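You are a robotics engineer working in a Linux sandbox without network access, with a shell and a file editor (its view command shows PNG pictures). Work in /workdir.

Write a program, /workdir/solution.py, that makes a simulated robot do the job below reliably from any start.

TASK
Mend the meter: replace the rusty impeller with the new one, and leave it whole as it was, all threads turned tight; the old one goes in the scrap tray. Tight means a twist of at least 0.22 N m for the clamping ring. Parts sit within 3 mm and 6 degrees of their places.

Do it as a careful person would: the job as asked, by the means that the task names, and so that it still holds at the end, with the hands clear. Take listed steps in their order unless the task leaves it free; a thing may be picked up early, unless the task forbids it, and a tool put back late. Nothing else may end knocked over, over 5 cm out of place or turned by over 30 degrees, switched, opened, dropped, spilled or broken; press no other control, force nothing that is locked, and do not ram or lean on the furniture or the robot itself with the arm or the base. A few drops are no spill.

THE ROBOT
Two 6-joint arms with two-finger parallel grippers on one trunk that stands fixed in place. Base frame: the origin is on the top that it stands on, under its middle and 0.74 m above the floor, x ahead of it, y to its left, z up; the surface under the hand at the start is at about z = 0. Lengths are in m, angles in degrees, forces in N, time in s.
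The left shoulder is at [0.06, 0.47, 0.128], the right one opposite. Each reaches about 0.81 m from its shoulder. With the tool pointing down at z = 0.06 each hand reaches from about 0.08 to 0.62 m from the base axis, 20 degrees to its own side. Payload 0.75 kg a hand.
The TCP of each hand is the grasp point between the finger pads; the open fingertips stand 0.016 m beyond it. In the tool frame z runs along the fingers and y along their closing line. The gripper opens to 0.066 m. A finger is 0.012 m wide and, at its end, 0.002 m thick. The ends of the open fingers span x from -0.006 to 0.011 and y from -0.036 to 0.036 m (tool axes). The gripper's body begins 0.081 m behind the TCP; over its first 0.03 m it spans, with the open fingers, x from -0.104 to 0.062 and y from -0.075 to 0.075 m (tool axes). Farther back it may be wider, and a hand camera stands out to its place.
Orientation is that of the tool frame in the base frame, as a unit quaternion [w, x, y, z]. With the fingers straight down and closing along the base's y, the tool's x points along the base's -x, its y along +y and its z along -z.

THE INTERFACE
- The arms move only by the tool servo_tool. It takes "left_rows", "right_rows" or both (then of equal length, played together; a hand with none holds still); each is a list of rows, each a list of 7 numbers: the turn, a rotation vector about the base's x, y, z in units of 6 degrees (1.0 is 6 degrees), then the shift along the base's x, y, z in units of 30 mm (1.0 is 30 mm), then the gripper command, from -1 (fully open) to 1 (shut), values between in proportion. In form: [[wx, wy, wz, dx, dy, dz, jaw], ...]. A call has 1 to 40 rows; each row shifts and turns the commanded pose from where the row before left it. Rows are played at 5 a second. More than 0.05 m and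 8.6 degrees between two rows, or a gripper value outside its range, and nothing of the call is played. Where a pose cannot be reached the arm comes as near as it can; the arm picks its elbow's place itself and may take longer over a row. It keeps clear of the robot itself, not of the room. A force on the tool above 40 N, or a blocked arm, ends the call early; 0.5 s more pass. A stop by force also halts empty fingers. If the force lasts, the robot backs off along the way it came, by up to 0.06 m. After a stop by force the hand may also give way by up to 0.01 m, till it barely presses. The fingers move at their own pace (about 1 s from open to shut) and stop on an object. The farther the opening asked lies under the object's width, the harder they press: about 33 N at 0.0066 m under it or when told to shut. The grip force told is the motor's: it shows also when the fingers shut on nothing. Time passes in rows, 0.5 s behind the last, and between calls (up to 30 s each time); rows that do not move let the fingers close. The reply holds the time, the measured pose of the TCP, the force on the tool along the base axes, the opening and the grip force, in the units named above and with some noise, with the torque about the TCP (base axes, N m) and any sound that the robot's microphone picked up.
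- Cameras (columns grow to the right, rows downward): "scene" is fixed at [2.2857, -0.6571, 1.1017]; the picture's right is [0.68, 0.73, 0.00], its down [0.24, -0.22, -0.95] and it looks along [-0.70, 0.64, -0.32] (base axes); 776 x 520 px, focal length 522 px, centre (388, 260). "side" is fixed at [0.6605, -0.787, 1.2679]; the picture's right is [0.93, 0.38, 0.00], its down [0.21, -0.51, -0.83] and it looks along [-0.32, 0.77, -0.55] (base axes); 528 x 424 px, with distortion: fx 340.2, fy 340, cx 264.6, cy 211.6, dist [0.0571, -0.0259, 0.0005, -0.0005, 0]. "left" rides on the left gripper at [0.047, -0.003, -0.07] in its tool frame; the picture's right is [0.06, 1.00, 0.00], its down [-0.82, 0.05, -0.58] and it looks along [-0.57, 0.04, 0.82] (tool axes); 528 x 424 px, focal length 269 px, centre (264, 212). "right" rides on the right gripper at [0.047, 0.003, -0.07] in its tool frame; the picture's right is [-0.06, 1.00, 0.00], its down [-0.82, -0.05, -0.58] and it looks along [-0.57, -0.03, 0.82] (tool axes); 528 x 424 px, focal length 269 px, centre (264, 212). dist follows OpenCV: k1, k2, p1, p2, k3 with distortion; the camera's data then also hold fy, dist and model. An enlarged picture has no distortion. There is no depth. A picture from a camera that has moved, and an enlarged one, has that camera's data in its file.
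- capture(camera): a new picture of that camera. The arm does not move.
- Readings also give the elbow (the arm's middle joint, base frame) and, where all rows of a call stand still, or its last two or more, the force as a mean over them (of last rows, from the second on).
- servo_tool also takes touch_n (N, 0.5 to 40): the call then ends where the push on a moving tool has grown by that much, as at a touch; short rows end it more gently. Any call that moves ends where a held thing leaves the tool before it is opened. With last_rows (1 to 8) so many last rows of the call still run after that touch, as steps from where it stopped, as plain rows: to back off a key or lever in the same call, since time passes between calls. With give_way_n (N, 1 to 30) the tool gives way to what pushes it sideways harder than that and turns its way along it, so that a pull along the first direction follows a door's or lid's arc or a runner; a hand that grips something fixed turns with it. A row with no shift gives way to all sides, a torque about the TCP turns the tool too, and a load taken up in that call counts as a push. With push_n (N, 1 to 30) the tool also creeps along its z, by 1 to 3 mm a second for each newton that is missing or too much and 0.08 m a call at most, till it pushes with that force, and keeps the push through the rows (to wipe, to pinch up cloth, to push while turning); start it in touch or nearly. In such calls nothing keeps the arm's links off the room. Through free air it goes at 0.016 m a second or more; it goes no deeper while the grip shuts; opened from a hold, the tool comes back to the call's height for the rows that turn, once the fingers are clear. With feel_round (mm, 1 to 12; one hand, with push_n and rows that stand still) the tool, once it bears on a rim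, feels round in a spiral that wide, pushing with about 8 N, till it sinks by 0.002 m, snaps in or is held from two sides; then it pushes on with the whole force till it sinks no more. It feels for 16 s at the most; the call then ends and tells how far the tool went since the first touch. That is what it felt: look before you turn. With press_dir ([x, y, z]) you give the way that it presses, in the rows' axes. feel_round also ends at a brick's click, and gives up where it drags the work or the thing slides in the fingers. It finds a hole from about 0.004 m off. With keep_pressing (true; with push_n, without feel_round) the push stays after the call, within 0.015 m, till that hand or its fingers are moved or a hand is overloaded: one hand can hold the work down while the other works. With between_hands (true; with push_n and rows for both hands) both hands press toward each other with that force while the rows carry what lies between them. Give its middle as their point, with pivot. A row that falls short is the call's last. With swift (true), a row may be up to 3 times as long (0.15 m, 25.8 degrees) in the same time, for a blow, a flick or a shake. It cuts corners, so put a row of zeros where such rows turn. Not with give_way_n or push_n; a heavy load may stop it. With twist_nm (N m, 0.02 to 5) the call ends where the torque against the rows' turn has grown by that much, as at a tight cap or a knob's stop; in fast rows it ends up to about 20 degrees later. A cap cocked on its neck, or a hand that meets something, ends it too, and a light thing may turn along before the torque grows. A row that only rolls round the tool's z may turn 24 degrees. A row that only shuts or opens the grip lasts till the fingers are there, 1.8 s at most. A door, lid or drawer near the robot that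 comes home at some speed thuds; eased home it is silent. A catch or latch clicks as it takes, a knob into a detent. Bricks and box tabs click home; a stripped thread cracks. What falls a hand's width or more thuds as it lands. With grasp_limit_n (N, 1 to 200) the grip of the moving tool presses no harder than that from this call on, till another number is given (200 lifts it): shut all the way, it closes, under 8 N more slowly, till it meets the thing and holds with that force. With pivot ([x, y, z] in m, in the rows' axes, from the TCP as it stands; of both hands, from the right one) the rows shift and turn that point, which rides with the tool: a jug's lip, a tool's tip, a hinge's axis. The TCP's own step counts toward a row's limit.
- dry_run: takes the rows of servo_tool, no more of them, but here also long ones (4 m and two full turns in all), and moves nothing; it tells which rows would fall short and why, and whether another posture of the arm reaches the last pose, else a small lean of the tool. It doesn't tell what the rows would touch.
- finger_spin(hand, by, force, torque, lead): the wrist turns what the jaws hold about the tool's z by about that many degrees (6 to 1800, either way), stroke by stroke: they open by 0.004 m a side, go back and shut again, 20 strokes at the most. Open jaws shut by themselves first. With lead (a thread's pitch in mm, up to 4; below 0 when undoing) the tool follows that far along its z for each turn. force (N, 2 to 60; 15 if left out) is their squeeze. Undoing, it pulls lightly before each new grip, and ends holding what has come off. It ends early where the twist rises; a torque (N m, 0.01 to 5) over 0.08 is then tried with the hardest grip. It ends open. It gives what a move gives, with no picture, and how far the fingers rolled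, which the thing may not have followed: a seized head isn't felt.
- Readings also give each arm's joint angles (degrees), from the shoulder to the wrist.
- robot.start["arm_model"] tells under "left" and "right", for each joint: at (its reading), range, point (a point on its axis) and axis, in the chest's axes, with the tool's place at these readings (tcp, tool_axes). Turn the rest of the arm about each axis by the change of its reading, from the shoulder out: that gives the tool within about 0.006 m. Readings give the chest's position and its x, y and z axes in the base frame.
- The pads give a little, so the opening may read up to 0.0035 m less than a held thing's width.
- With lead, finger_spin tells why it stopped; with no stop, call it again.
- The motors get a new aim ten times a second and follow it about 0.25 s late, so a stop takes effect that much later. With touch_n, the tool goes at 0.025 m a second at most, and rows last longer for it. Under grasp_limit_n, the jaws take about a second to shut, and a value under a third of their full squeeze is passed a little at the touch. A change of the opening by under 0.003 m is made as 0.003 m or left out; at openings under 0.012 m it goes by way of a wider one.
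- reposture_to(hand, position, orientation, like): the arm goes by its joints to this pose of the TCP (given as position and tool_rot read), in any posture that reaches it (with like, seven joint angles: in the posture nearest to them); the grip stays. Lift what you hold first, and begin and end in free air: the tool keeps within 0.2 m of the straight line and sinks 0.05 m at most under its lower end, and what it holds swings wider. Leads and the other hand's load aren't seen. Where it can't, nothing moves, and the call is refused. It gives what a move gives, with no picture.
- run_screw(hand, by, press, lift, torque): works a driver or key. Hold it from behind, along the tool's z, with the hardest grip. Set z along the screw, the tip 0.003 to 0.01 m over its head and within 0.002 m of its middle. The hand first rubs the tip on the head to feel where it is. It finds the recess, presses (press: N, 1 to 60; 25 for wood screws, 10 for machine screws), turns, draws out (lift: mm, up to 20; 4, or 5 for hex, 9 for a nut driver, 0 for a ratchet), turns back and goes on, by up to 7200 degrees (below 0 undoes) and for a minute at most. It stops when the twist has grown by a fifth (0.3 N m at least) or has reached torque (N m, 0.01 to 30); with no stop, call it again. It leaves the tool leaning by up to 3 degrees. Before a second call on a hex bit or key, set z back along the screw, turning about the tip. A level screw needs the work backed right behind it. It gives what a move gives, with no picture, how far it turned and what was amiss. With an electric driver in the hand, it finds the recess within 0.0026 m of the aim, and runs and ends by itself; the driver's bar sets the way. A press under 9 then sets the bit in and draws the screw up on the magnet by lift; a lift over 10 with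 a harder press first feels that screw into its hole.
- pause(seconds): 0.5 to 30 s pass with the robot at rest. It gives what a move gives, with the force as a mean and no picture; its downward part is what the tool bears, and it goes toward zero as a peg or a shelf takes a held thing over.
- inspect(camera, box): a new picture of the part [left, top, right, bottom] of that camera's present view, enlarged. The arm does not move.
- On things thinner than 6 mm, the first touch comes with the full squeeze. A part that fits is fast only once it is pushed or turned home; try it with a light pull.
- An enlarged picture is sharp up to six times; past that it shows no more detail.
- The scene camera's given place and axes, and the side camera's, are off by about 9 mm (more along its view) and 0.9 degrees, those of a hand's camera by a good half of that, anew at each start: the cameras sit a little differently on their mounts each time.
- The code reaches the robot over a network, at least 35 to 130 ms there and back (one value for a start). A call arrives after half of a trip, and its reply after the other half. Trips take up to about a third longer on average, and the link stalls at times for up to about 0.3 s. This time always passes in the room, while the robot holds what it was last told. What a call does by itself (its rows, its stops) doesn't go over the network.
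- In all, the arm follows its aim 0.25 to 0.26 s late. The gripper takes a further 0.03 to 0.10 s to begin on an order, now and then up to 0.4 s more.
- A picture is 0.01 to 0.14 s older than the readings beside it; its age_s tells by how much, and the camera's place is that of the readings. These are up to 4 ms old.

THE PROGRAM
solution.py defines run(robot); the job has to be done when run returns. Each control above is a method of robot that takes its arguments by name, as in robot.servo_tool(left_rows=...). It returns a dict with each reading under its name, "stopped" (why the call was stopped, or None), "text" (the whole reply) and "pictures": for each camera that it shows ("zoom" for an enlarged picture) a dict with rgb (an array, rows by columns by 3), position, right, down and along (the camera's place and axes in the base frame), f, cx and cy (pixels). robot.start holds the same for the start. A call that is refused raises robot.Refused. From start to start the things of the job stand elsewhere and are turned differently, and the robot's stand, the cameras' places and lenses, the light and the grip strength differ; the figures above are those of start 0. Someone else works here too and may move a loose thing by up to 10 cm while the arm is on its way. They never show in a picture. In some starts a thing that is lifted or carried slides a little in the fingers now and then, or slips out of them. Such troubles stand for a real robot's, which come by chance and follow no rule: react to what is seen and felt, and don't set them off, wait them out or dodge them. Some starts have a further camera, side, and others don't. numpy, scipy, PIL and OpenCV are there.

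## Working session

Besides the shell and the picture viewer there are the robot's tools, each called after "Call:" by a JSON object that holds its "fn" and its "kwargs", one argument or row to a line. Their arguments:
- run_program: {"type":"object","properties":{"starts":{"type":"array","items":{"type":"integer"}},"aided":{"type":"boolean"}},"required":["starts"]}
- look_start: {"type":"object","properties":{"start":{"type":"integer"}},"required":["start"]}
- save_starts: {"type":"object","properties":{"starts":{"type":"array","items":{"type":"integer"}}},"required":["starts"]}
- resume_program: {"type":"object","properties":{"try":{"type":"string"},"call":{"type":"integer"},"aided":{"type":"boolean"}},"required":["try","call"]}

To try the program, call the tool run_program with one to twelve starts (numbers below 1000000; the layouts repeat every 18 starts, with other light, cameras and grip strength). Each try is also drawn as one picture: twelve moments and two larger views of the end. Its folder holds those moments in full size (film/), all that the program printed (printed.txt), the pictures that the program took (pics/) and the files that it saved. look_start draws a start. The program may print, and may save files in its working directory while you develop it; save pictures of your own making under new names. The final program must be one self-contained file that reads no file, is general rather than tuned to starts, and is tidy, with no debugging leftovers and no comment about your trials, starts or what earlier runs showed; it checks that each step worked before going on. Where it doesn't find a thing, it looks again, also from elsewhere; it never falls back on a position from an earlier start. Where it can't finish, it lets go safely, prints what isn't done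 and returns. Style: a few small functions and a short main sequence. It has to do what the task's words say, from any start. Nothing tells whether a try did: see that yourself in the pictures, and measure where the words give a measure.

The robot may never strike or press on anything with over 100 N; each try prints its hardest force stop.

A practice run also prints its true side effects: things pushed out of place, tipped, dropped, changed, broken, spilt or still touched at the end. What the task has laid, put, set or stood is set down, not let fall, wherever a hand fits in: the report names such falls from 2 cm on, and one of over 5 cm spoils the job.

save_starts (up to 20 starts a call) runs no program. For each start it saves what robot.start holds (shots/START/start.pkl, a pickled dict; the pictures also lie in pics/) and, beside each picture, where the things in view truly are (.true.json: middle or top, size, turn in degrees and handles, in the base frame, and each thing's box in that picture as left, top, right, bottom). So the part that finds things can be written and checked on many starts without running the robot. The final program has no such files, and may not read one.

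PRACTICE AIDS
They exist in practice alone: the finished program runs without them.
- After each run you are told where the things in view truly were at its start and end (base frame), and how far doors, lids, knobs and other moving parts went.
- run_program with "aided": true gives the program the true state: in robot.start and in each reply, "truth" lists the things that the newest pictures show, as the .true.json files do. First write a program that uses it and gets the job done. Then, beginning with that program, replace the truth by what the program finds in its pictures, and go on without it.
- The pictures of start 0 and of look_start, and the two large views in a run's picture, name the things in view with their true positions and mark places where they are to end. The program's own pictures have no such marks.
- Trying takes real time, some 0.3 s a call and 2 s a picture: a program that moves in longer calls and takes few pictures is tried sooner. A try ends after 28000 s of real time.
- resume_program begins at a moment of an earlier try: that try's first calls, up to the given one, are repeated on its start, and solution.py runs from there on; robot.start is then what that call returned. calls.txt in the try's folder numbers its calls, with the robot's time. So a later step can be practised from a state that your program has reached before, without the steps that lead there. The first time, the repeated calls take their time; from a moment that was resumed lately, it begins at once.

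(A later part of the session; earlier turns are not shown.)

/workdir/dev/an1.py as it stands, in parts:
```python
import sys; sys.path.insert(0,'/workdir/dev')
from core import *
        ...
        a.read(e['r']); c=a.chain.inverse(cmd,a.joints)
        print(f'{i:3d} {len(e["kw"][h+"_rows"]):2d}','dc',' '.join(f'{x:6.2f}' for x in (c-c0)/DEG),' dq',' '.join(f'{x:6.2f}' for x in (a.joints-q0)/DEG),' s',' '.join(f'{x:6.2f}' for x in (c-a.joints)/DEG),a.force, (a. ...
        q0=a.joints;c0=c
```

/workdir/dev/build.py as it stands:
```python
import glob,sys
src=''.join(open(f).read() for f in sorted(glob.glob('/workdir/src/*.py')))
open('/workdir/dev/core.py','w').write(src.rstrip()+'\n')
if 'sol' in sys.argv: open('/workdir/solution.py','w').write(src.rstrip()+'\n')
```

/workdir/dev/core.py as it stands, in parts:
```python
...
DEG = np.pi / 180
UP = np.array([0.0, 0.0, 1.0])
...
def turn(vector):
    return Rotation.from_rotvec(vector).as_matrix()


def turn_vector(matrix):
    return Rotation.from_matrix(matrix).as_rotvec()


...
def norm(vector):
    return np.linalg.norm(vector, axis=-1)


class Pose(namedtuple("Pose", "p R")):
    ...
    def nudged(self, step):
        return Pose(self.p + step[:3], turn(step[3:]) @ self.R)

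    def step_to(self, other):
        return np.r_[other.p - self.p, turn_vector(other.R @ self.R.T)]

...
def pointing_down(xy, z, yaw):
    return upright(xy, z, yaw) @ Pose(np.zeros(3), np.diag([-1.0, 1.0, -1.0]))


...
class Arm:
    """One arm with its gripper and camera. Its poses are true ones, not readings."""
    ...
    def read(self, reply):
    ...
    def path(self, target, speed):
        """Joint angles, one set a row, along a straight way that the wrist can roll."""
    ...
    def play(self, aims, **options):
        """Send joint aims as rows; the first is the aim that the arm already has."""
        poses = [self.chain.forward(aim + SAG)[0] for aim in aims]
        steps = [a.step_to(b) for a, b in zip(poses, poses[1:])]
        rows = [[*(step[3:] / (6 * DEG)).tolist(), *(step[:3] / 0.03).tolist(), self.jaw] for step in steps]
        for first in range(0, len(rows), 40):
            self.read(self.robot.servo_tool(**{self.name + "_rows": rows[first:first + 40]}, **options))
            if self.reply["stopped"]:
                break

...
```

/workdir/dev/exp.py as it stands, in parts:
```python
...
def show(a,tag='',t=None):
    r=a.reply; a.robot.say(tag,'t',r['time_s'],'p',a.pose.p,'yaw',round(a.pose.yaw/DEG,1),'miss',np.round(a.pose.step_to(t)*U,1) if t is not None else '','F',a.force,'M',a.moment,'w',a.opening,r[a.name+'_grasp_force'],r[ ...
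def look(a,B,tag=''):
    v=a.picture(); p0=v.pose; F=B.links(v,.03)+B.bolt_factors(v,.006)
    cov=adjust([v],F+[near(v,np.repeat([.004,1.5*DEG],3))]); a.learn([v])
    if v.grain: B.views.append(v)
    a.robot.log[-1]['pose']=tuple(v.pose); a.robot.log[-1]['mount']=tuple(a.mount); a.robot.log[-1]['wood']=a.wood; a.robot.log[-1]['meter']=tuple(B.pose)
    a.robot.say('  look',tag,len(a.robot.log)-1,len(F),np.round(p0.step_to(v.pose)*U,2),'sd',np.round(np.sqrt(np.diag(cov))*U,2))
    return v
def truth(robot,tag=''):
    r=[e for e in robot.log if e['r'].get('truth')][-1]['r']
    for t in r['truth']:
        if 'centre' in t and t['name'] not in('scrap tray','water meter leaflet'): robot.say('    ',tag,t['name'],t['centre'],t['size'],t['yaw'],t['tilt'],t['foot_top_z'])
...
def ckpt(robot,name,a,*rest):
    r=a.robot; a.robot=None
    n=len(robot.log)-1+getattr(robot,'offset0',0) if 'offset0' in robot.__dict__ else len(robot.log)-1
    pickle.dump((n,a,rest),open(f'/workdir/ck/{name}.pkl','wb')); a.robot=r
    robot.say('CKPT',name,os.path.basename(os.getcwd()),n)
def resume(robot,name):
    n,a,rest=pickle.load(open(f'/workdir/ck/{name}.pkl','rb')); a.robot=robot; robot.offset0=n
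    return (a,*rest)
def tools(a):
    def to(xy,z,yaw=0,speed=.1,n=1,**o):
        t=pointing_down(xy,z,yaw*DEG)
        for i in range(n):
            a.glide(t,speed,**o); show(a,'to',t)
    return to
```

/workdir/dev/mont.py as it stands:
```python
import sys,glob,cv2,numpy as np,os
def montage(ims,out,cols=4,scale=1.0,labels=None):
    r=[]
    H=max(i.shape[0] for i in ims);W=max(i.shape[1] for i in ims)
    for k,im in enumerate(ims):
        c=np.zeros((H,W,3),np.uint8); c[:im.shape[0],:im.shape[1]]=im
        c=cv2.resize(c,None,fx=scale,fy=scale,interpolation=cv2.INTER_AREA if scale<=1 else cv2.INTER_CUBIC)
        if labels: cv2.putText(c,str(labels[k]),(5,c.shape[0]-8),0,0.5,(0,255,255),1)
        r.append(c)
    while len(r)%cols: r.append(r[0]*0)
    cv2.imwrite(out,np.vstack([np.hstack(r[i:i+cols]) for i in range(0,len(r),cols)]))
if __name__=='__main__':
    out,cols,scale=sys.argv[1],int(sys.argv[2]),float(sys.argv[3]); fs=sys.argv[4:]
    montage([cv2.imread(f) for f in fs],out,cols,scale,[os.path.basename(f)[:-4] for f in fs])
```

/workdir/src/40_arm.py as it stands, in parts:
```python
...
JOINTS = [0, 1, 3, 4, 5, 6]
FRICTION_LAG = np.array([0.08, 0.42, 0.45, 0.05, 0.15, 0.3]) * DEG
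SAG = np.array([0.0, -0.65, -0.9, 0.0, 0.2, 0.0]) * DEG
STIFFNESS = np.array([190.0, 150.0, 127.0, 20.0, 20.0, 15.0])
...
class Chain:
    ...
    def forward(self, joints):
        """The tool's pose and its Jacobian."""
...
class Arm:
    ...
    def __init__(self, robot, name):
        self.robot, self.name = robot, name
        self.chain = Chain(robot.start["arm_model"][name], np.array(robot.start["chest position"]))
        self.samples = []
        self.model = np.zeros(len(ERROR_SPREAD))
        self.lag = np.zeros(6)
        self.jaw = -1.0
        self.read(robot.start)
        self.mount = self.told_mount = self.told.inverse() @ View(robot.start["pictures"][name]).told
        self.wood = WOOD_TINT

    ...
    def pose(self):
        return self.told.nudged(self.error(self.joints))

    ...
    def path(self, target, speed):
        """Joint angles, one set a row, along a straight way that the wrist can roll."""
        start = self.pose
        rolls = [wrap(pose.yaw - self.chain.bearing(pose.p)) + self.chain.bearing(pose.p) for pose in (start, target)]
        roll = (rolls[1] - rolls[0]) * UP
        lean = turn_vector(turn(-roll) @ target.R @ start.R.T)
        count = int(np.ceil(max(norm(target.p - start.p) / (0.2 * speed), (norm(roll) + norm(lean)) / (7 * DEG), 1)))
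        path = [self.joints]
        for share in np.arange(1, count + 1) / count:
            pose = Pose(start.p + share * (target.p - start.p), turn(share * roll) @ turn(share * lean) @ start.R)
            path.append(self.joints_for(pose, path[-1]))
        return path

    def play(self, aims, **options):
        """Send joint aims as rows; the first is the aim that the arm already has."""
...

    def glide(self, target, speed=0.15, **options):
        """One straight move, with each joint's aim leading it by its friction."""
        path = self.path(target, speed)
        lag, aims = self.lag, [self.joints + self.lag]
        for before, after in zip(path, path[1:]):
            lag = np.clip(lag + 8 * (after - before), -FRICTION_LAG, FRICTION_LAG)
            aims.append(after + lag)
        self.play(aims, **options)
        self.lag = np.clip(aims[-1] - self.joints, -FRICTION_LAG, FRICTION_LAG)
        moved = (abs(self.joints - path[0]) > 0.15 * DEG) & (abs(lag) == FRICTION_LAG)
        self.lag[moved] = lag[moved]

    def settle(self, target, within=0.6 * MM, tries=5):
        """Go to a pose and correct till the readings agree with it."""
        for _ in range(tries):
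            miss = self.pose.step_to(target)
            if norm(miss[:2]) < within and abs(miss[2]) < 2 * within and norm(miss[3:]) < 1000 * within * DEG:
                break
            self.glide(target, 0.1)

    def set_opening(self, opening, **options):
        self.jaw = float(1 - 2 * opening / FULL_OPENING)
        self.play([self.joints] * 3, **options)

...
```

```bash
cd /workdir; cat > dev/an2.py <<'E'
import sys; sys.path.insert(0,'/workdir/dev')
from core import *
import pickle
np.set_printoptions(precision=2, suppress=True, linewidth=220)
h='right'
log=pickle.load(open(f'runs/{sys.argv[1]}/log.pkl','rb'))
class R: start=log[0]['r']
a=Arm(R,h)
cmd=pointing_down(a.told.p[:2],a.told.p[2]+.01,0); c0=None
U=np.repeat([1000,57.3],3)
for i,e in enumerate(log):
    if e['name']=='servo_tool' and h+'_rows' in e['kw']:
        for r in e['kw'][h+'_rows']:
            cmd=cmd.nudged(np.r_[np.array(r[3:6])*.03,np.array(r[:3])*6*DEG])
        a.read(e['r'])
        if i==2: c0=cmd;p0=a.told
        if i>=2: print(f'{i:3d}','c',' '.join(f'{x:6.2f}' for x in c0.step_to(cmd)*U),' p',' '.join(f'{x:6.2f}' for x in p0.step_to(a.told)*U),e['r']['right_joint angles'],e['r']['right_elbow'])
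E
python3 dev/an2.py 009_start0 | head -56
```

```text
  2 c   0.00   0.00   0.00   0.00   0.00   0.00  p   0.00   0.00   0.00   0.00   0.00   0.00 [66.3, 20.5, 0.0, 74.7, -0.1, 84.9, 66.2] [0.1251, -0.323, 0.388]
  3 c  -0.67   0.34  -1.33  -0.05   0.13  -0.06  p  -0.50   0.60  -1.50   0.11  -0.11   0.11 [66.4, 20.5, 0.0, 74.9, -0.2, 84.5, 66.2] [0.1252, -0.3218, 0.3881]
  4 c  -1.34   0.67  -2.66  -0.10   0.27  -0.11  p  -1.70   0.10  -4.00  -0.00   0.23   0.11 [66.4, 20.5, 0.0, 75.4, 0.0, 84.2, 66.1] [0.1238, -0.3219, 0.388]
  5 c  -2.02   1.00  -3.98  -0.15   0.40  -0.17  p  -2.60  -0.40  -6.80  -0.12   0.34   0.11 [66.4, 20.6, 0.0, 75.9, 0.2, 83.9, 66.1] [0.1238, -0.3219, 0.388]
  6 c  -2.70   1.33  -5.31  -0.20   0.53  -0.23  p  -2.90  -0.60  -6.90  -0.23   0.46   0.11 [66.4, 20.6, 0.0, 75.9, 0.2, 84.0, 66.1] [0.1238, -0.3219, 0.388]
  7 c  -3.37   1.65  -6.64  -0.26   0.67  -0.29  p  -3.50   0.10  -7.10  -0.12   0.46   0.23 [66.5, 20.6, 0.0, 75.9, 0.2, 83.8, 66.1] [0.1238, -0.3219, 0.388]
  8 c  -4.05   1.96  -7.96  -0.31   0.80  -0.35  p  -4.80   0.00 -10.40  -0.46   1.03   0.23 [66.5, 21.0, 0.0, 75.9, 0.6, 84.0, 66.1] [0.1251, -0.3201, 0.3872]
  9 c  -4.74   2.27  -9.29  -0.36   0.93  -0.41  p  -4.70   0.50 -10.90  -0.46   0.92   0.23 [66.5, 21.0, 0.0, 75.9, 0.6, 83.9, 66.1] [0.1251, -0.3201, 0.3872]
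 10 c  -5.42   2.58 -10.61  -0.41   1.06  -0.47  p  -5.40   1.10 -10.70  -0.34   0.92   0.23 [66.7, 21.0, 0.0, 76.0, 0.6, 83.8, 66.2] [0.1251, -0.3201, 0.3872]
 11 c  -6.11   2.88 -11.94  -0.47   1.20  -0.53  p  -5.90   0.90 -12.80  -0.34   0.92   0.23 [66.7, 21.0, 0.0, 76.3, 0.6, 83.5, 66.2] [0.1251, -0.3201, 0.3872]
 12 c  -6.80   3.18 -13.26  -0.52   1.33  -0.59  p  -6.60   1.80 -13.40  -0.23   0.92   0.23 [66.8, 21.1, 0.0, 76.4, 0.6, 83.2, 66.4] [0.1239, -0.3198, 0.3872]
 13 c  -7.49   3.47 -14.58  -0.58   1.46  -0.65  p  -8.50   0.80 -17.30  -0.92   1.49  -0.12 [66.8, 21.4, 0.0, 76.6, 0.9, 83.5, 66.6] [0.1249, -0.3179, 0.386]
 14 c  -8.18   3.76 -15.90  -0.63   1.59  -0.71  p  -8.10   1.70 -17.50  -0.57   1.37  -0.12 [66.8, 21.4, 0.0, 76.6, 0.9, 83.2, 66.6] [0.125, -0.318, 0.3851]
 15 c  -8.87   4.04 -17.22  -0.68   1.72  -0.77  p  -9.20   2.40 -18.10  -0.57   1.60  -0.00 [66.9, 21.5, 0.0, 76.6, 1.1, 83.2, 66.6] [0.125, -0.318, 0.3851]
 16 c  -9.57   4.32 -18.54  -0.74   1.85  -0.84  p -10.30   3.00 -18.10  -0.57   1.60  -0.00 [67.0, 21.5, 0.0, 76.6, 1.1, 83.1, 66.7] [0.125, -0.318, 0.3851]
 17 c -10.26   4.59 -19.86  -0.80   1.98  -0.90  p -10.30   3.30 -19.60  -0.46   1.60  -0.00 [67.1, 21.6, 0.0, 76.8, 1.2, 82.7, 66.8] [0.1249, -0.317, 0.385]
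 18 c -10.96   4.86 -21.18  -0.85   2.11  -0.96  p -11.70   3.50 -22.10  -0.80   2.06  -0.35 [67.1, 21.9, 0.0, 76.8, 1.5, 82.9, 67.1] [0.125, -0.316, 0.384]
 19 c -11.66   5.13 -22.49  -0.91   2.24  -1.03  p -12.00   3.70 -23.00  -0.80   2.06  -0.35 [67.1, 21.9, 0.0, 76.9, 1.5, 82.8, 67.1] [0.125, -0.316, 0.384]
 20 c -12.37   5.39 -23.81  -0.96   2.38  -1.09  p -12.60   4.40 -24.10  -0.80   2.06  -0.35 [67.2, 22.1, 0.0, 76.9, 1.5, 82.7, 67.3] [0.1248, -0.3148, 0.3839]
 21 c -13.07   5.64 -25.13  -1.02   2.51  -1.16  p -12.90   4.90 -24.80  -0.69   2.06  -0.46 [67.3, 22.1, 0.0, 77.0, 1.6, 82.4, 67.3] [0.1248, -0.3148, 0.3839]
 22 c -13.77   5.89 -26.44  -1.08   2.64  -1.23  p -14.10   4.80 -27.50  -0.92   2.63  -0.46 [67.3, 22.4, 0.0, 77.0, 1.9, 82.6, 67.3] [0.1251, -0.3139, 0.3828]
 23 c -14.48   6.14 -27.75  -1.14   2.76  -1.29  p -14.40   5.20 -28.00  -0.92   2.52  -0.46 [67.3, 22.5, 0.0, 77.1, 1.9, 82.4, 67.3] [0.1251, -0.3139, 0.3828]
 24 c -15.19   6.38 -29.07  -1.19   2.89  -1.36  p -15.60   5.70 -29.70  -1.03   2.52  -0.35 [67.5, 22.5, 0.0, 77.4, 1.9, 82.1, 67.3] [0.1252, -0.313, 0.383]
 25 c -15.90   6.62 -30.38  -1.25   3.02  -1.43  p -17.00   5.40 -32.70  -1.38   3.09  -0.69 [67.5, 22.8, 0.0, 77.4, 2.3, 82.3, 67.6] [0.1259, -0.3121, 0.3811]
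 26 c -16.61   6.85 -31.69  -1.31   3.15  -1.50  p -17.10   5.40 -32.80  -1.38   3.09  -0.81 [67.5, 22.9, 0.0, 77.4, 2.3, 82.3, 67.7] [0.1259, -0.3121, 0.3811]
 27 c -15.90   6.62 -30.38  -1.25   3.02  -1.43  p -17.10   5.40 -32.90  -1.38   3.09  -0.81 [67.5, 22.9, 0.0, 77.4, 2.3, 82.3, 67.7] [0.1259, -0.3121, 0.3811]
 28 c -15.19   6.38 -29.07  -1.19   2.89  -1.36  p -16.60   4.80 -32.80  -1.61   2.86  -0.69 [67.5, 22.9, 0.0, 77.4, 2.0, 82.4, 67.7] [0.1259, -0.3121, 0.3811]
 29 c -14.48   6.14 -27.75  -1.14   2.76  -1.29  p -16.70   3.70 -32.90  -1.84   3.09  -0.69 [67.5, 22.9, 0.0, 77.4, 2.0, 82.7, 67.7] [0.1259, -0.3121, 0.3811]
 30 c -13.77   5.89 -26.44  -1.08   2.64  -1.23  p -16.70   3.70 -32.90  -1.84   3.09  -0.69 [67.5, 22.9, 0.0, 77.4, 2.0, 82.7, 67.7] [0.1259, -0.3121, 0.3811]
 31 c -13.07   5.64 -25.13  -1.02   2.51  -1.16  p -16.70   3.70 -32.80  -1.84   3.09  -0.69 [67.5, 22.9, 0.0, 77.4, 2.0, 82.7, 67.7] [0.1259, -0.3121, 0.3811]
 32 c -12.37   5.39 -23.81  -0.96   2.38  -1.09  p -16.90   3.40 -32.70  -1.95   2.98  -0.69 [67.5, 22.9, 0.0, 77.4, 2.0, 82.8, 67.7] [0.1259, -0.3121, 0.3811]
 33 c -11.66   5.13 -22.49  -0.91   2.24  -1.03  p -16.30   3.30 -32.70  -1.95   2.98  -0.69 [67.5, 22.9, 0.0, 77.4, 1.8, 82.7, 67.7] [0.1259, -0.3121, 0.3811]
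 34 c -10.96   4.86 -21.18  -0.85   2.11  -0.96  p -16.00   3.00 -32.80  -2.06   2.75  -0.46 [67.5, 22.9, 0.0, 77.4, 1.7, 82.8, 67.5] [0.1259, -0.3121, 0.3811]
 35 c -10.26   4.59 -19.86  -0.80   1.98  -0.90  p -16.20   2.60 -32.60  -2.18   2.86  -0.23 [67.5, 22.9, 0.0, 77.4, 1.7, 83.0, 67.3] [0.1259, -0.3121, 0.3811]
 36 c  -9.57   4.32 -18.54  -0.74   1.85  -0.84  p -15.20   2.40 -32.30  -2.29   2.52  -0.23 [67.5, 22.8, 0.0, 77.3, 1.4, 82.9, 67.3] [0.1259, -0.3121, 0.3811]
 37 c  -8.87   4.04 -17.22  -0.68   1.72  -0.77  p -14.70   2.20 -31.80  -2.18   2.52  -0.23 [67.4, 22.8, 0.0, 77.3, 1.4, 82.9, 67.3] [0.126, -0.3119, 0.3819]
 38 c  -8.18   3.76 -15.90  -0.63   1.59  -0.71  p -14.00   1.50 -31.10  -2.41   2.52  -0.23 [67.3, 22.8, 0.0, 77.2, 1.4, 83.2, 67.3] [0.126, -0.3119, 0.3819]
 39 c  -7.49   3.47 -14.58  -0.58   1.46  -0.65  p -14.00   1.40 -30.00  -2.41   2.63  -0.23 [67.3, 22.8, 0.0, 77.0, 1.4, 83.5, 67.2] [0.126, -0.3119, 0.3819]
 40 c  -6.80   3.18 -13.26  -0.52   1.33  -0.59  p -12.50   0.90 -29.00  -2.41   2.06   0.11 [67.3, 22.7, 0.0, 77.0, 0.9, 83.5, 66.9] [0.1258, -0.313, 0.3819]
 41 c  -6.11   2.88 -11.94  -0.47   1.20  -0.53  p -12.20   1.00 -28.40  -2.29   1.95   0.22 [67.3, 22.6, 0.0, 76.9, 0.9, 83.5, 66.8] [0.1258, -0.313, 0.3819]
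 42 c  -5.42   2.58 -10.61  -0.41   1.06  -0.47  p -11.60   0.30 -26.90  -2.41   2.06   0.22 [67.2, 22.5, 0.0, 76.8, 0.9, 83.7, 66.7] [0.1258, -0.313, 0.3819]
 43 c  -4.74   2.27  -9.29  -0.36   0.93  -0.41  p -11.00   0.00 -25.40  -2.41   2.06   0.22 [67.1, 22.4, 0.0, 76.7, 0.9, 83.9, 66.6] [0.1259, -0.314, 0.383]
 44 c  -4.05   1.96  -7.96  -0.31   0.80  -0.35  p  -8.90  -0.70 -23.60  -2.29   1.49   0.23 [67.1, 22.2, 0.0, 76.6, 0.4, 83.9, 66.6] [0.126, -0.3149, 0.383]
 45 c  -3.37   1.65  -6.64  -0.26   0.67  -0.29  p  -9.00  -0.30 -21.70  -2.18   1.37   0.23 [67.1, 22.1, 0.0, 76.4, 0.4, 84.2, 66.6] [0.1248, -0.3151, 0.3839]
 46 c  -2.70   1.33  -5.31  -0.20   0.53  -0.23  p  -8.90  -0.20 -21.40  -2.18   1.37   0.23 [67.1, 22.1, 0.0, 76.3, 0.4, 84.2, 66.6] [0.1248, -0.3151, 0.3839]
 47 c  -2.02   1.00  -3.98  -0.15   0.40  -0.17  p  -7.60   0.40 -17.90  -1.49   1.14   0.23 [67.0, 21.7, 0.0, 76.3, 0.4, 83.9, 66.5] [0.1247, -0.3171, 0.3851]
 48 c  -1.34   0.67  -2.66  -0.10   0.27  -0.11  p  -7.00  -0.30 -17.60  -1.72   1.26   0.23 [66.9, 21.7, 0.0, 76.2, 0.4, 84.1, 66.5] [0.1247, -0.3171, 0.3851]
 49 c  -0.67   0.34  -1.33  -0.05   0.13  -0.06  p  -6.40  -0.90 -16.40  -1.83   1.03   0.57 [66.9, 21.7, 0.0, 76.0, 0.1, 84.4, 66.2] [0.1247, -0.3171, 0.3851]
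 50 c  -0.00  -0.00   0.00   0.00  -0.00   0.00  p  -6.50  -1.20 -16.00  -1.95   1.03   0.57 [66.9, 21.7, 0.0, 76.0, 0.1, 84.6, 66.1] [0.1247, -0.3171, 0.3851]
 51 c   0.67  -0.34   1.33   0.05  -0.13   0.06  p  -5.60  -1.40 -14.00  -1.84   1.03   0.68 [66.8, 21.7, 0.0, 75.6, 0.1, 84.9, 65.9] [0.1259, -0.3169, 0.385]
 52 c   1.34  -0.69   2.66   0.10  -0.27   0.11  p  -4.10  -1.30 -12.20  -1.72   0.46   0.69 [66.8, 21.4, 0.0, 75.6, -0.3, 84.8, 65.9] [0.125, -0.3182, 0.3861]
 53 c   2.00  -1.04   3.99   0.15  -0.40   0.17  p  -3.80  -1.40 -11.70  -1.61   0.46   0.69 [66.7, 21.4, 0.0, 75.6, -0.3, 84.8, 65.9] [0.1251, -0.319, 0.3862]
 54 c   2.66  -1.40   5.32   0.20  -0.54   0.22  p  -3.60  -2.30 -11.10  -1.72   0.46   0.57 [66.7, 21.3, 0.0, 75.5, -0.3, 85.0, 65.9] [0.1251, -0.319, 0.3862]
 55 c   2.00  -1.04   3.99   0.15  -0.40   0.17  p  -3.30  -2.20 -10.20  -1.61   0.46   0.57 [66.6, 21.2, 0.0, 75.5, -0.3, 85.0, 65.9] [0.1251, -0.319, 0.3862]
 56 c   1.34  -0.69   2.66   0.10  -0.27   0.11  p  -2.90  -1.70 -10.00  -1.38   0.34   0.57 [66.6, 21.2, 0.0, 75.5, -0.3, 84.8, 65.9] [0.1251, -0.319, 0.3862]
 57 c   0.67  -0.34   1.33   0.05  -0.13   0.06  p  -3.30  -1.20  -9.80  -1.15   0.46   0.57 [66.6, 21.2, 0.0, 75.5, -0.2, 84.7, 65.9] [0.1251, -0.319, 0.3862]
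```

```bash
cd /workdir; python3 - <<'E'
s=open('src/40_arm.py').read()
s=s.replace("FRICTION_LAG = np.array([0.08, 0.42, 0.45, 0.05, 0.15, 0.3]) * DEG","FRICTION_LAG = np.array([0.1, 0.66, 0.58, 0.0, 0.0, 0.0]) * DEG\nHAND_LENGTH = 0.2")
s=s.replace("SAG = np.array([0.0, -0.65, -0.9, 0.0, 0.2, 0.0]) * DEG","SAG = np.array([0.0, -0.85, -1.2, 0.0, 0.5, 0.0]) * DEG")
s=s.replace("        self.lag = np.zeros(6)\n","")
a=s.index("    def glide("); b=s.index("    def settle(")
s=s[:a]+'''    def bend(self, force):
        """How far the aims of the arm's big joints lead them while the wrist pushes with a force."""
        tool, jacobian = self.chain.forward(self.joints)
        wrench = np.r_[force, np.cross(force, HAND_LENGTH * tool.R[:, 2])]
        return jacobian.T @ wrench / STIFFNESS * (FRICTION_LAG > 0)

    @property
    def aim(self):
        return self.joints + self.bend(-self.force)

    def glide(self, target, speed=0.15, **options):
        """One straight move, with each joint's aim leading it by its friction."""
        path = self.path(target, speed)
        lag, aims = self.aim - self.joints, [self.aim]
        for before, after in zip(path, path[1:]):
            lag = np.clip(lag + 6 * (after - before), -FRICTION_LAG, FRICTION_LAG)
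            aims.append(after + lag)
        self.play(aims, **options)

    def push(self, force, rows=2):
        """Bear upward on what is held with a force beyond the friction; below zero, downward."""
        way = np.linalg.solve(self.chain.forward(self.joints)[1], np.r_[force * UP, 0, 0, 0])
        self.play(np.linspace(self.aim, self.joints + np.sign(way) * FRICTION_LAG + self.bend(force * UP), rows + 1))

    def roll(self, angle, step=22 * DEG, **options):
        """Turn the wrist alone; above zero is anticlockwise from above."""
        count = int(np.ceil(abs(angle) / step))
        self.play(np.linspace(self.aim, self.aim - angle * np.eye(6)[5], count + 1), **options)

'''+s[b:]
s=s.replace("        lean = turn_vector(turn(-roll) @ target.R @ start.R.T)\n","        lean = turn_vector(turn(-roll) @ target.R @ start.R.T)\n        lean = lean * (norm(lean) > 0.4 * DEG)\n")
open('src/40_arm.py','w').write(s)
E
python3 dev/build.py
cat > solution.py <<'E'
import sys; sys.path.insert(0,'/workdir/dev')
from exp import *
@main
def run(robot):
    a,B=resume(robot,'ringoff'); M=(.245,0); to=tools(a)
    to(M,.12,-22); to(M,.1,-22); to(M,.088,-22); to(M,.081,-22); look(a,B)
    for k in range(9):
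        a.set_opening(0); show(a,'shut')
        a.push(.1); show(a,'ease')
        a.roll(180*DEG); show(a,'turn')
        z0=a.pose.p[2]
        a.push(4); show(a,'pull'); look(a,B); truth(robot)
        if a.pose.p[2]>z0+.004: break
        a.push(0); show(a,'back')
        a.set_opening(.066); show(a,'open')
        a.roll(-180*DEG); show(a,'rollback')
    to(M,.11,158); to(M,.13,158); to(M,.13,0); look(a,B); truth(robot)
    robot.pause(seconds=.5); ckpt(robot,'ringoff2',a,B)
E
```

```text
(no output)
```

Call:
{"fn": "resume_program", "kwargs": {
  "try": "008_start0",
  "call": 152,
  "aided": true
}}

```text
start 0: the program ran to its end; ended at 220 s after 23 calls; force stops 0; side effects: wm ring is still touched; picture: runs/010_start0/film.png
truly, at the start (base frame, m): new impeller middle [0.141, -0.167, 0.025], turned 99.0 degrees; meter register middle [0.245, 0.0, 0.087], turned 90.0 degrees; meter hood middle [0.245, 0.0, 0.077], turned 90.0 degrees; scrap top [0.02, 0.14, 0.004], turned 90.0 degrees; scrap tray middle [0.02, 0.14, 0.015], turned 90.0 degrees
truly, at the end (base frame, m): new impeller middle [0.141, -0.167, 0.025], turned 99.0 degrees; sealing plate middle [0.245, 0.0, 0.07], turned 90.0 degrees; meter register middle [0.22, -0.201, 0.013], turned 90.0 degrees; clamping ring middle [0.243, 0.001, 0.123], turned -71.0 degrees; meter hood middle [0.342, -0.16, 0.027], turned 90.0 degrees; scrap top [0.02, 0.14, 0.004], turned 90.0 degrees; scrap tray middle [0.02, 0.14, 0.015], turned 90.0 degrees; water meter leaflet middle [-0.184, -0.03, 0.133], turned 90.0 degrees
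```

```bash
cd /workdir; cat runs/010_start0/log.txt | grep -v -e impeller -e register -e hood -e "sealing" | cut -c1-170
```

```text
to t 191.3 p [0.2459 0.0001 0.1204] yaw -22.3 miss [-0.9 -0.1 -0.4  0.3 -0.   0.3] F [1.9 4.1 4.2] M [-0.07  0.13  0.1 ] w 0.066 0.1  
to t 192.3 p [ 0.246  -0.0003  0.098 ] yaw -22.6 miss [-1.   0.3  2.   0.2  0.1  0.6] F [1.8 2.1 3.9] M [-0.07  0.11  0.08] w 0.066 0.0  
to t 193.1 p [0.2458 0.0002 0.0876] yaw -22.4 miss [-0.8 -0.2  0.4  0.4 -0.   0.4] F [0.5 1.5 2.6] M [-0.02  0.05 -0.17] w 0.066 0.1  
to t 193.8 p [ 0.2455 -0.0016  0.0787] yaw -22.0 miss [-0.5  1.6  2.3  0.6  0.  -0. ] F [1.2 1.2 3.7] M [-0.08  0.1  -0.12] w 0.066 0.1  
  look  5 6 [-0.35 -0.24  0.23  0.06 -0.01  0.03] sd [0.09 0.1  0.06 0.02 0.02 0.02]
shut t 195.9 p [ 0.2454 -0.0003  0.0782] yaw -21.9 miss  F [-1.4 -4.   1.6] M [ 0.28 -0.02 -0.11] w 0.0574 32.6  
ease t 196.8 p [ 0.2453 -0.0002  0.0782] yaw -21.7 miss  F [ -4.5 -11.8 -10.8] M [ 0.33 -0.29 -0.17] w 0.0574 32.3  
turn t 199.3 p [ 0.2443 -0.0009  0.0796] yaw 158.0 miss  F [ 3.2 10.2  1.7] M [-0.27 -0.02 -0.11] w 0.0574 32.6  
pull t 200.2 p [ 0.2445 -0.0006  0.081 ] yaw 158.3 miss  F [ -2.1  -5.6 -10.2] M [ 0.1  -0.1   0.01] w 0.0574 33.1  
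  look  10 6 [-0.04 -0.23  0.18  0.04 -0.08  0.03] sd [0.1  0.07 0.06 0.02 0.02 0.01]
      clamping ring [0.245, 0.0, 0.074] [0.058, 0.058, 0.016] -93.0 4 [0.063, 0.084]
back t 201.5 p [ 0.2446 -0.0009  0.0815] yaw 158.3 miss  F [-0.6  0.8  1.5] M [-0.26  0.02 -0.04] w 0.0574 33.0  
open t 202.7 p [ 0.2455 -0.0007  0.0816] yaw 158.3 miss  F [-1.9 -2.9 -1. ] M [-0.09  0.08  0.  ] w 0.066 0.0  
rollback t 205.0 p [0.2456 0.0008 0.0818] yaw -20.8 miss  F [-1.4 -2.   0. ] M [-0.12 -0.06  0.1 ] w 0.066 0.1  
shut t 206.7 p [0.2448 0.     0.0814] yaw -21.6 miss  F [0.6 1.2 1.2] M [-0.14  0.15  0.  ] w 0.0576 32.7  
ease t 207.6 p [0.2447 0.0001 0.0817] yaw -21.7 miss  F [-2.  -2.8 -3.7] M [-0.05  0.   -0.07] w 0.0576 32.8  
turn t 210.0 p [0.2486 0.0015 0.0948] yaw 157.5 miss  F [ -5.2 -12.4  -2.6] M [ 0.14 -0.03 -0.11] w 0.0576 33.2  
pull t 210.9 p [0.2497 0.0031 0.1006] yaw 158.1 miss  F [ 1.8  5.5 -4.5] M [-0.18 -0.03  0.03] w 0.0576 32.9  
  look  18 6 [ 0.05 -0.09 -0.65 -0.12  0.04  0.  ] sd [0.11 0.09 0.07 0.02 0.02 0.01]
      clamping ring [0.25, 0.005, 0.09] [0.058, 0.058, 0.016] 86.0 10 [0.075, 0.105]
to t 212.0 p [0.2461 0.     0.1062] yaw 158.0 miss [-1.1 -0.   3.8  0.1  0.1 -0. ] F [ -5.2 -13.7  -3.1] M [ 0.02 -0.02  0.07] w 0.0576 32.8  
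to t 213.0 p [0.243  0.0002 0.1244] yaw 158.3 miss [ 2.  -0.2  5.6  1.  -0.3 -0.3] F [ 0.6  2.4 -3.9] M [-0.08 -0.08  0.09] w 0.0576 33.3  
to t 218.2 p [0.2425 0.0015 0.1338] yaw 0.6 miss [ 2.5 -1.5 -3.8  0.1  0.3 -0.6] F [-3.2 -8.6 -6.4] M [ 0.11 -0.05  0.13] w 0.0576 32.6  
  look  22 7 [-0.1  -0.07 -0.24  0.04 -0.01  0.01] sd [0.05 0.11 0.04 0.02 0.01 0.01]
      clamping ring [0.243, 0.001, 0.123] [0.058, 0.058, 0.016] -71.0 5 [0.111, 0.134]
CKPT ringoff2 010_start0 175
```

```bash
cd /workdir; P=runs/010_start0/pics; ls $P/*png | tail -5; python3 dev/mont.py my/m1.png 2 1.5 $(ls $P/*png | tail -4)
```

```text
runs/010_start0/pics/186_right.png
runs/010_start0/pics/192_right.png
runs/010_start0/pics/201_right.png
runs/010_start0/pics/205_right.png
```

View /workdir/my/m1.png

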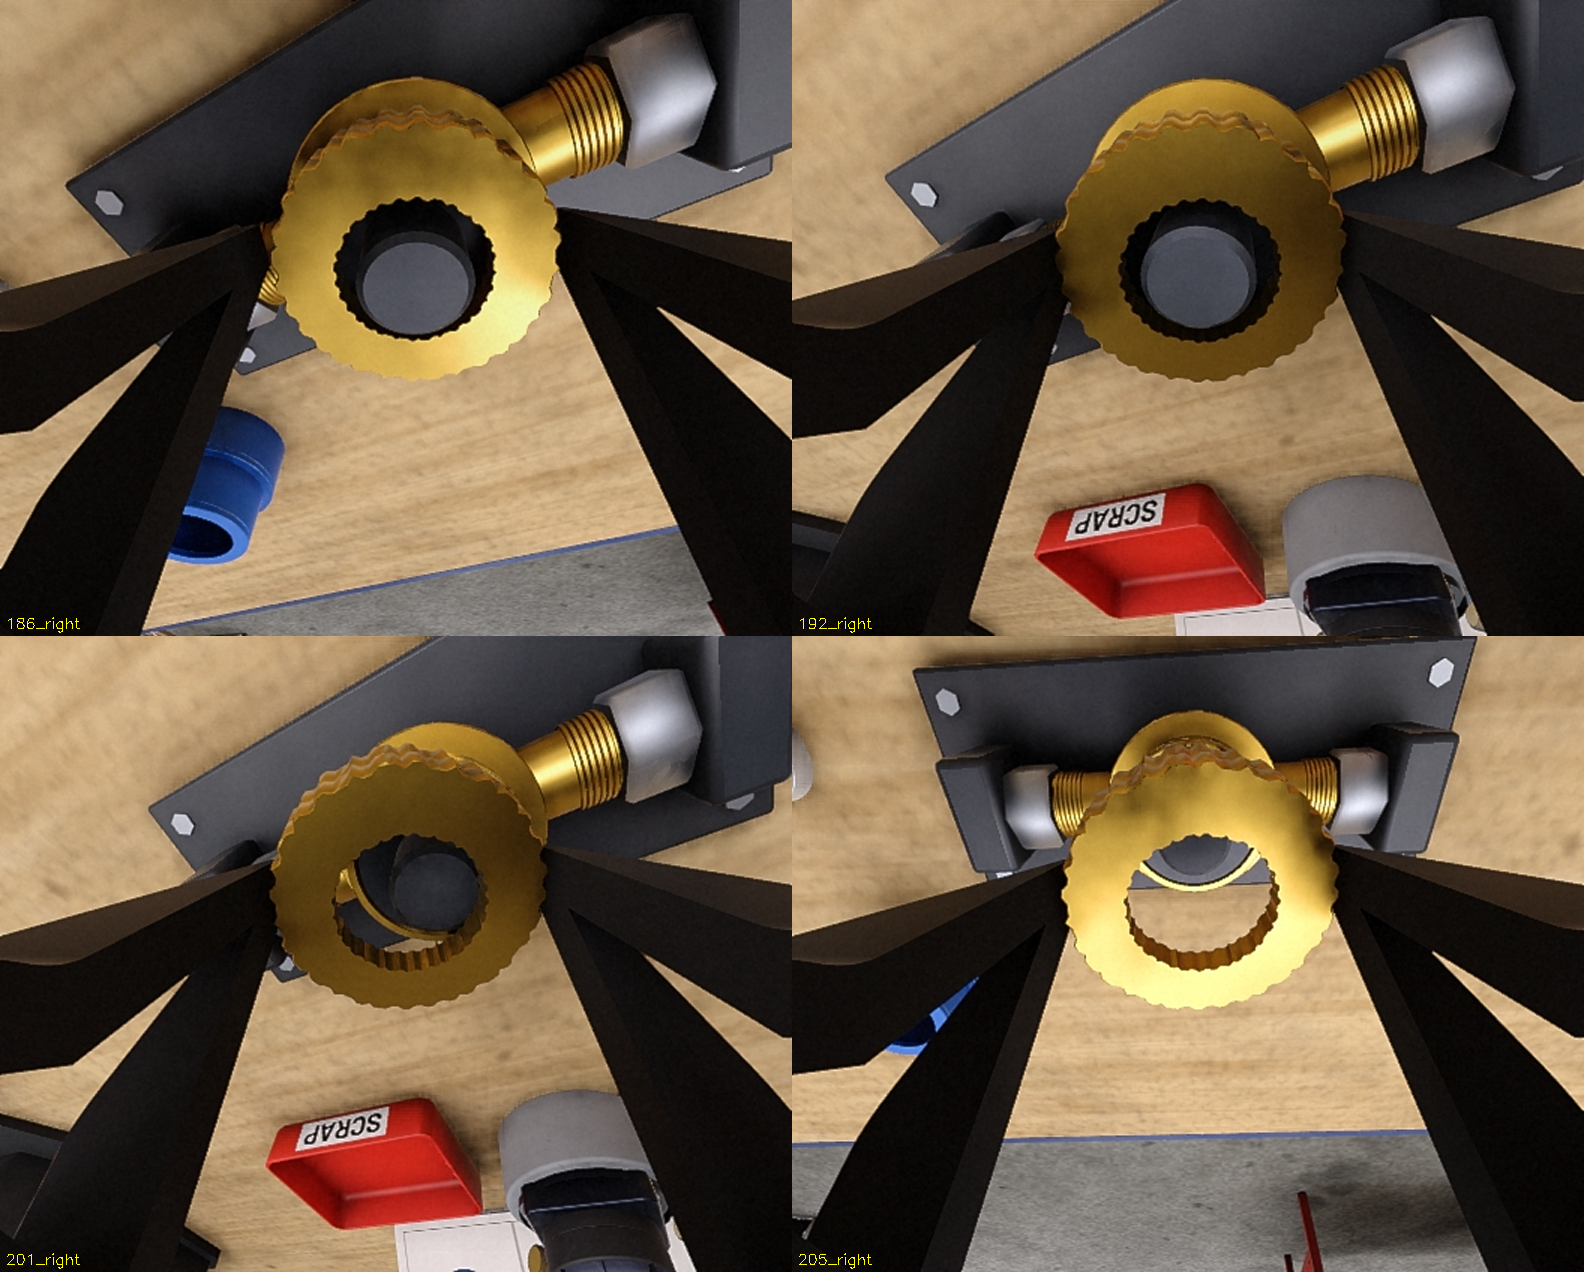

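```bash
cd /workdir; cat > solution.py <<'E'
import sys; sys.path.insert(0,'/workdir/dev')
from exp import *
@main
def run(robot):
    a,B=resume(robot,'ringoff2'); M=(.245,0); to=tools(a)
    S=(.36,-.06)
    to(S,.13); to(S,.04); look(a,B); truth(robot)
    for z in (.028,.022,.018): to(S,z)
    a.push(-2); show(a,'push'); look(a,B); truth(robot)
    a.push(0); a.set_opening(.066); to(S,.07); look(a,B); truth(robot); to(S,.13)
    to((.19,0),.11); look(a,B); robot.inspect(camera='right',box=[150,150,380,380])
    to((.245,-.10),.10,90); look(a,B); robot.inspect(camera='right',box=[150,200,380,420])
    to(M,.13); look(a,B); to(M,.11); a.set_opening(.04); to(M,.098); to(M,.09); look(a,B)
    a.set_opening(0); show(a,'shut'); look(a,B); truth(robot)
    robot.pause(seconds=.5); ckpt(robot,'plate',a,B)
    for z in (.094,.1,.11,.13): to(M,z)
    look(a,B); truth(robot)
    S=(.13,-.28)
    to(S,.13); to(S,.055); look(a,B); truth(robot)
    for z in (.043,.037,.033): to(S,z)
    a.push(-2); show(a,'push'); look(a,B); truth(robot)
    a.push(0); a.set_opening(.066); to(S,.08); look(a,B); truth(robot); to(S,.13)
    to((.19,0),.11); look(a,B); robot.inspect(camera='right',box=[150,150,380,380])
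    to(M,.12); look(a,B); to((.29,0),.1); look(a,B); robot.inspect(camera='right',box=[150,0,380,200]); truth(robot)
    robot.pause(seconds=.5); ckpt(robot,'open',a,B)
E
```

```text
(no output)
```

Call:
{"fn": "resume_program", "kwargs": {
  "try": "010_start0",
  "call": 175,
  "aided": true
}}

```text
start 0: the program ran to its end; ended at 276 s after 56 calls; force stops 0; side effects: none; picture: runs/011_start0/film.png
truly, at the start (base frame, m): new impeller middle [0.141, -0.167, 0.025], turned 99.0 degrees; meter register middle [0.245, 0.0, 0.087], turned 90.0 degrees; meter hood middle [0.245, 0.0, 0.077], turned 90.0 degrees; scrap top [0.02, 0.14, 0.004], turned 90.0 degrees; scrap tray middle [0.02, 0.14, 0.015], turned 90.0 degrees
truly, at the end (base frame, m): new impeller middle [0.141, -0.167, 0.025], turned 99.0 degrees; sealing plate middle [0.13, -0.277, 0.014], turned 89.0 degrees; meter register middle [0.22, -0.201, 0.013], turned 90.0 degrees; clamping ring middle [0.361, -0.061, 0.008], turned -72.0 degrees; meter hood middle [0.342, -0.16, 0.027], turned 90.0 degrees; rusty impeller middle [0.245, 0.001, 0.053], turned 90.0 degrees; scrap tray middle [0.02, 0.14, 0.015], turned 90.0 degrees
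```

```bash
cd /workdir; cat runs/011_start0/log.txt | grep -v -e "new impeller" -e register -e hood | cut -c1-170; P=runs/011_start0/pics; python3 dev/mont.py my/m1.png 4 0.9 $(ls $P/*png | tail -18 | head -20)
```

```text
to t 221.7 p [ 0.3606 -0.0615  0.1222] yaw -1.0 miss [-0.6  1.5  7.8  0.9 -0.1  1. ] F [ -9.  -11.5  -3.8] M [ 0.15 -0.01 -0.13] w 0.0576 32.9  
to t 223.3 p [ 0.3591 -0.061   0.0372] yaw 0.3 miss [ 0.9  1.   2.8  0.5 -0.5 -0.3] F [1.3 2.3 2.9] M [-0.12  0.01 -0.13] w 0.0576 32.7  
  look  3 5 [-0.08  0.94  1.03 -0.15  0.3  -0.21] sd [0.34 0.48 0.4  0.12 0.18 0.13]
      sealing plate [0.245, 0.0, 0.07] [0.043, 0.043, 0.028] 90.0 1 [0.055, 0.084]
      clamping ring [0.359, -0.062, 0.026] [0.058, 0.058, 0.016] -71.0 6 [0.014, 0.038]
to t 224.4 p [ 0.3594 -0.0603  0.0258] yaw 0.1 miss [ 0.6  0.3  2.2  0.2 -0.3 -0.1] F [2.  2.  2.2] M [-0.04  0.13 -0.03] w 0.0576 32.3  
to t 225.2 p [ 0.3594 -0.0607  0.0218] yaw 0.1 miss [ 0.6  0.7  0.2  0.1 -0.2 -0.1] F [1.5 3.  7.1] M [0.02 0.1  0.1 ] w 0.0575 32.6  
to t 226.0 p [ 0.3596 -0.0605  0.0217] yaw 0.1 miss [ 0.4  0.5 -3.7  0.2 -0.3 -0.1] F [-5.6 -8.8  2.7] M [0.01 0.11 0.11] w 0.0575 32.3  
push t 227.0 p [ 0.3604 -0.0593  0.0202] yaw 0.2 miss  F [3.  4.6 8.3] M [ 0.03 -0.03  0.05] w 0.0574 32.7  
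  look  8 5 [-0.07 -0.76 -0.06  0.15  0.01  0.2 ] sd [0.12 0.21 0.18 0.05 0.07 0.06]
      sealing plate [0.245, 0.0, 0.07] [0.043, 0.043, 0.028] 90.0 1 [0.055, 0.084]
      clamping ring [0.361, -0.061, 0.009] [0.058, 0.058, 0.016] -72.0 2 [0.0, 0.019]
to t 230.6 p [ 0.3598 -0.0619  0.0655] yaw 0.3 miss [ 0.2  1.9  4.5  0.1 -0.2 -0.3] F [ 0.2  0.1 -5.4] M [ 0.04 -0.1   0.11] w 0.066 0.0  
  look  12 5 [-0.04 -0.09 -0.46 -0.03 -0.12 -0.06] sd [0.13 0.18 0.11 0.05 0.05 0.03]
      sealing plate [0.245, 0.0, 0.07] [0.043, 0.043, 0.028] 90.0 1 [0.055, 0.084]
      clamping ring [0.361, -0.061, 0.008] [0.058, 0.058, 0.016] -72.0 0 [0.0, 0.016]
to t 232.2 p [ 0.3606 -0.0612  0.126 ] yaw -0.4 miss [-0.6  1.2  4.   0.6 -0.4  0.4] F [ 0.3 -1.2 -5.5] M [ 0.07 -0.13  0.13] w 0.066 0.0  
to t 234.9 p [ 0.1881 -0.0025  0.1055] yaw -0.0 miss [ 1.9  2.5  4.5  1.2 -0.4  0. ] F [ -3.6 -14.1  -3. ] M [ 0.09 -0.06  0.12] w 0.066 0.1  
  look  15 5 [ 0.44 -0.01  0.09  0.03 -0.01  0.01] sd [0.06 0.1  0.08 0.02 0.02 0.01]
to t 238.6 p [ 0.2425 -0.1006  0.0967] yaw 89.6 miss [2.5 0.6 3.3 0.3 0.2 0.4] F [ 3.9 11.  -0.6] M [-0.09  0.05 -0.12] w 0.066 0.0  
  look  18 9 [-0.18  0.76  0.4  -0.04 -0.04 -0.1 ] sd [0.07 0.07 0.09 0.02 0.01 0.01]
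to t 242.1 p [ 0.2457 -0.0015  0.1262] yaw 0.8 miss [-0.7  1.5  3.8  0.1 -0.1 -0.8] F [ -5.8 -14.   -3.4] M [ 0.11 -0.03  0.14] w 0.066 0.1  
  look  21 7 [-0.02 -0.47 -0.31  0.05  0.    0.01] sd [0.06 0.1  0.06 0.02 0.01 0.01]
to t 243.1 p [ 0.2432 -0.0006  0.1087] yaw -0.2 miss [ 1.8  0.6  1.3  0.4 -0.3  0.2] F [1.2 1.9 3.6] M [-0.09  0.08  0.1 ] w 0.066 0.0  
to t 245.2 p [0.2431 0.0005 0.0958] yaw -0.1 miss [ 1.9 -0.5  2.2  0.3 -0.2  0.1] F [-0.4  2.8  4.6] M [-0.09  0.09 -0.05] w 0.04 0.1  
to t 246.0 p [0.2442 0.0004 0.0908] yaw -0.2 miss [ 0.8 -0.4 -0.8  0.3 -0.2  0.2] F [0.4 1.6 3.7] M [-0.08  0.12 -0.13] w 0.04 0.0  
  look  26 6 [ 0.07  0.02  0.12 -0.04 -0.06 -0.02] sd [0.08 0.15 0.08 0.03 0.02 0.02]
shut t 247.6 p [0.2454 0.0001 0.0892] yaw -0.0 miss  F [3.7 8.7 8.2] M [-0.19 -0.02 -0.06] w 0.022 33.0  
  look  28 6 [ 0.25  0.09 -0.01  0.08  0.06 -0.04] sd [0.08 0.18 0.1  0.04 0.02 0.02]
      sealing plate [0.245, 0.0, 0.07] [0.043, 0.043, 0.028] 90.0 0 [0.056, 0.084]
      clamping ring [0.361, -0.061, 0.008] [0.058, 0.058, 0.016] -72.0 0 [0.0, 0.016]
CKPT plate 011_start0 204
to t 249.9 p [0.246  0.0012 0.0968] yaw -0.0 miss [-1.  -1.2 -2.8  0.   0.2  0. ] F [-1.3 -4.6 -7.4] M [0.01 0.01 0.03] w 0.022 32.6  
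to t 250.7 p [0.2462 0.0028 0.1015] yaw -0.0 miss [-1.2 -2.8 -1.5 -0.9  0.4  0. ] F [ 5.4 16.   0.6] M [-0.07 -0.05  0.  ] w 0.022 33.1  
to t 251.4 p [0.2452 0.0004 0.1083] yaw -0.1 miss [-0.2 -0.4  1.7 -0.1  0.1  0.1] F [-1.5 -3.2 -5. ] M [ 0.02 -0.11 -0.01] w 0.022 32.7  
to t 252.4 p [ 0.2446 -0.0011  0.1269] yaw 0.1 miss [ 0.4  1.1  3.1  0.5 -0.1 -0.1] F [ 0.1 -0.2 -5. ] M [ 0.12 -0.06 -0.1 ] w 0.022 33.0  
  look  34 7 [-0.2   0.13  0.04 -0.06 -0.01  0.01] sd [0.04 0.1  0.03 0.02 0.01 0.01]
      sealing plate [0.244, -0.002, 0.108] [0.043, 0.043, 0.028] 90.0 1 [0.093, 0.122]
      clamping ring [0.361, -0.061, 0.008] [0.058, 0.058, 0.016] -72.0 0 [0.0, 0.016]
      rusty impeller [0.245, 0.001, 0.053] [0.035, 0.036, 0.05] 90.0 0 [0.028, 0.078]
to t 256.4 p [ 0.1319 -0.2781  0.1326] yaw 0.3 miss [-1.9 -1.9 -2.6 -0.6  0.2 -0.3] F [2.9 5.3 1.3] M [ 0.11 -0.14  0.12] w 0.022 33.0  
to t 257.8 p [ 0.1294 -0.2818  0.0542] yaw 0.1 miss [ 0.6  1.8  0.8  0.4 -0.3 -0.1] F [1.4 0.7 3.6] M [-0.08 -0.01  0.12] w 0.022 33.2  
  look  37 2 [0.3  1.44 1.74 0.14 0.09 0.14] sd [0.14 0.38 0.5  0.14 0.11 0.05]
      sealing plate [0.128, -0.282, 0.036] [0.043, 0.043, 0.028] 90.0 1 [0.021, 0.05]
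      clamping ring [0.361, -0.061, 0.008] [0.058, 0.058, 0.016] -72.0 0 [0.0, 0.016]
to t 258.9 p [ 0.1297 -0.2802  0.0418] yaw 0.3 miss [ 0.3  0.2  1.2  0.4 -0.4 -0.3] F [2.2 1.8 3.4] M [-0.12  0.06  0.06] w 0.022 32.8  
to t 259.7 p [ 0.1299 -0.2804  0.0347] yaw -0.2 miss [ 0.1  0.4  2.3  0.9 -0.1  0.2] F [ 1.  -0.8  9.3] M [-0.05  0.04  0.05] w 0.022 33.2  
to t 260.4 p [ 0.1309 -0.2772  0.0353] yaw -0.2 miss [-0.9 -2.8 -2.3 -1.1  0.4  0.2] F [ 3.4  7.1 -1.4] M [-0.12  0.13 -0.01] w 0.022 32.7  
push t 261.4 p [ 0.131  -0.2771  0.0342] yaw -0.2 miss  F [ 1.5  0.2 13.2] M [-0.28  0.01  0.  ] w 0.022 33.5  
  look  42 3 [ 0.28 -0.02  0.07  0.04  0.1   0.03] sd [0.07 0.17 0.06 0.06 0.03 0.03]
      sealing plate [0.13, -0.278, 0.014] [0.043, 0.043, 0.028] 90.0 0 [0.0, 0.029]
      clamping ring [0.361, -0.061, 0.008] [0.058, 0.058, 0.016] -72.0 0 [0.0, 0.016]
to t 266.3 p [ 0.1307 -0.278   0.0832] yaw -0.3 miss [-0.7 -2.  -3.2 -1.1  0.5  0.3] F [-0.5 -1.4 -4.8] M [ 0.08 -0.08  0.03] w 0.0656 0.1  
  look  46 4 [-0.08  1.17 -0.2  -0.22 -0.11 -0.1 ] sd [0.05 0.12 0.05 0.04 0.02 0.01]
      sealing plate [0.13, -0.277, 0.014] [0.043, 0.043, 0.028] 89.0 0 [0.0, 0.029]
      clamping ring [0.361, -0.061, 0.008] [0.058, 0.058, 0.016] -72.0 0 [0.0, 0.016]
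to t 267.8 p [ 0.13   -0.2821  0.1319] yaw -0.2 miss [-0.   2.1 -1.9 -0.4  0.3  0.2] F [-1.3  0.1 -5.7] M [ 0.06 -0.11 -0.11] w 0.0656 0.1  
to t 271.4 p [ 0.1903 -0.0029  0.103 ] yaw 0.5 miss [-0.3  2.9  7.   1.1 -0.5 -0.5] F [ -4.  -12.2  -2.8] M [ 0.06 -0.07  0.12] w 0.0656 0.0  
  look  49 5 [ 0.26 -0.63 -0.24  0.03 -0.02  0.05] sd [0.06 0.08 0.07 0.02 0.02 0.01]
to t 272.9 p [0.2425 0.0007 0.1176] yaw -0.3 miss [ 2.5 -0.7  2.4  0.4 -0.3  0.3] F [ -5.6 -15.   -3. ] M [ 0.09 -0.01 -0.12] w 0.0656 0.0  
  look  52 7 [-0.13  0.57  0.12 -0.01  0.01 -0.06] sd [0.06 0.1  0.06 0.02 0.01 0.01]
to t 274.3 p [ 0.2894 -0.0008  0.0984] yaw -0.2 miss [ 0.6  0.8  1.6  0.4 -0.2  0.2] F [ -7.  -14.2  -2.3] M [-0.05  0.1  -0.08] w 0.0656 0.2  
  look  54 7 [-0.31 -0.55 -0.14  0.03 -0.02  0.  ] sd [0.09 0.13 0.09 0.03 0.03 0.02]
      sealing plate [0.13, -0.277, 0.014] [0.043, 0.043, 0.028] 89.0 0 [0.0, 0.029]
      clamping ring [0.361, -0.061, 0.008] [0.058, 0.058, 0.016] -72.0 0 [0.0, 0.016]
      rusty impeller [0.245, 0.001, 0.053] [0.035, 0.036, 0.05] 90.0 0 [0.028, 0.078]
CKPT open 011_start0 231
```

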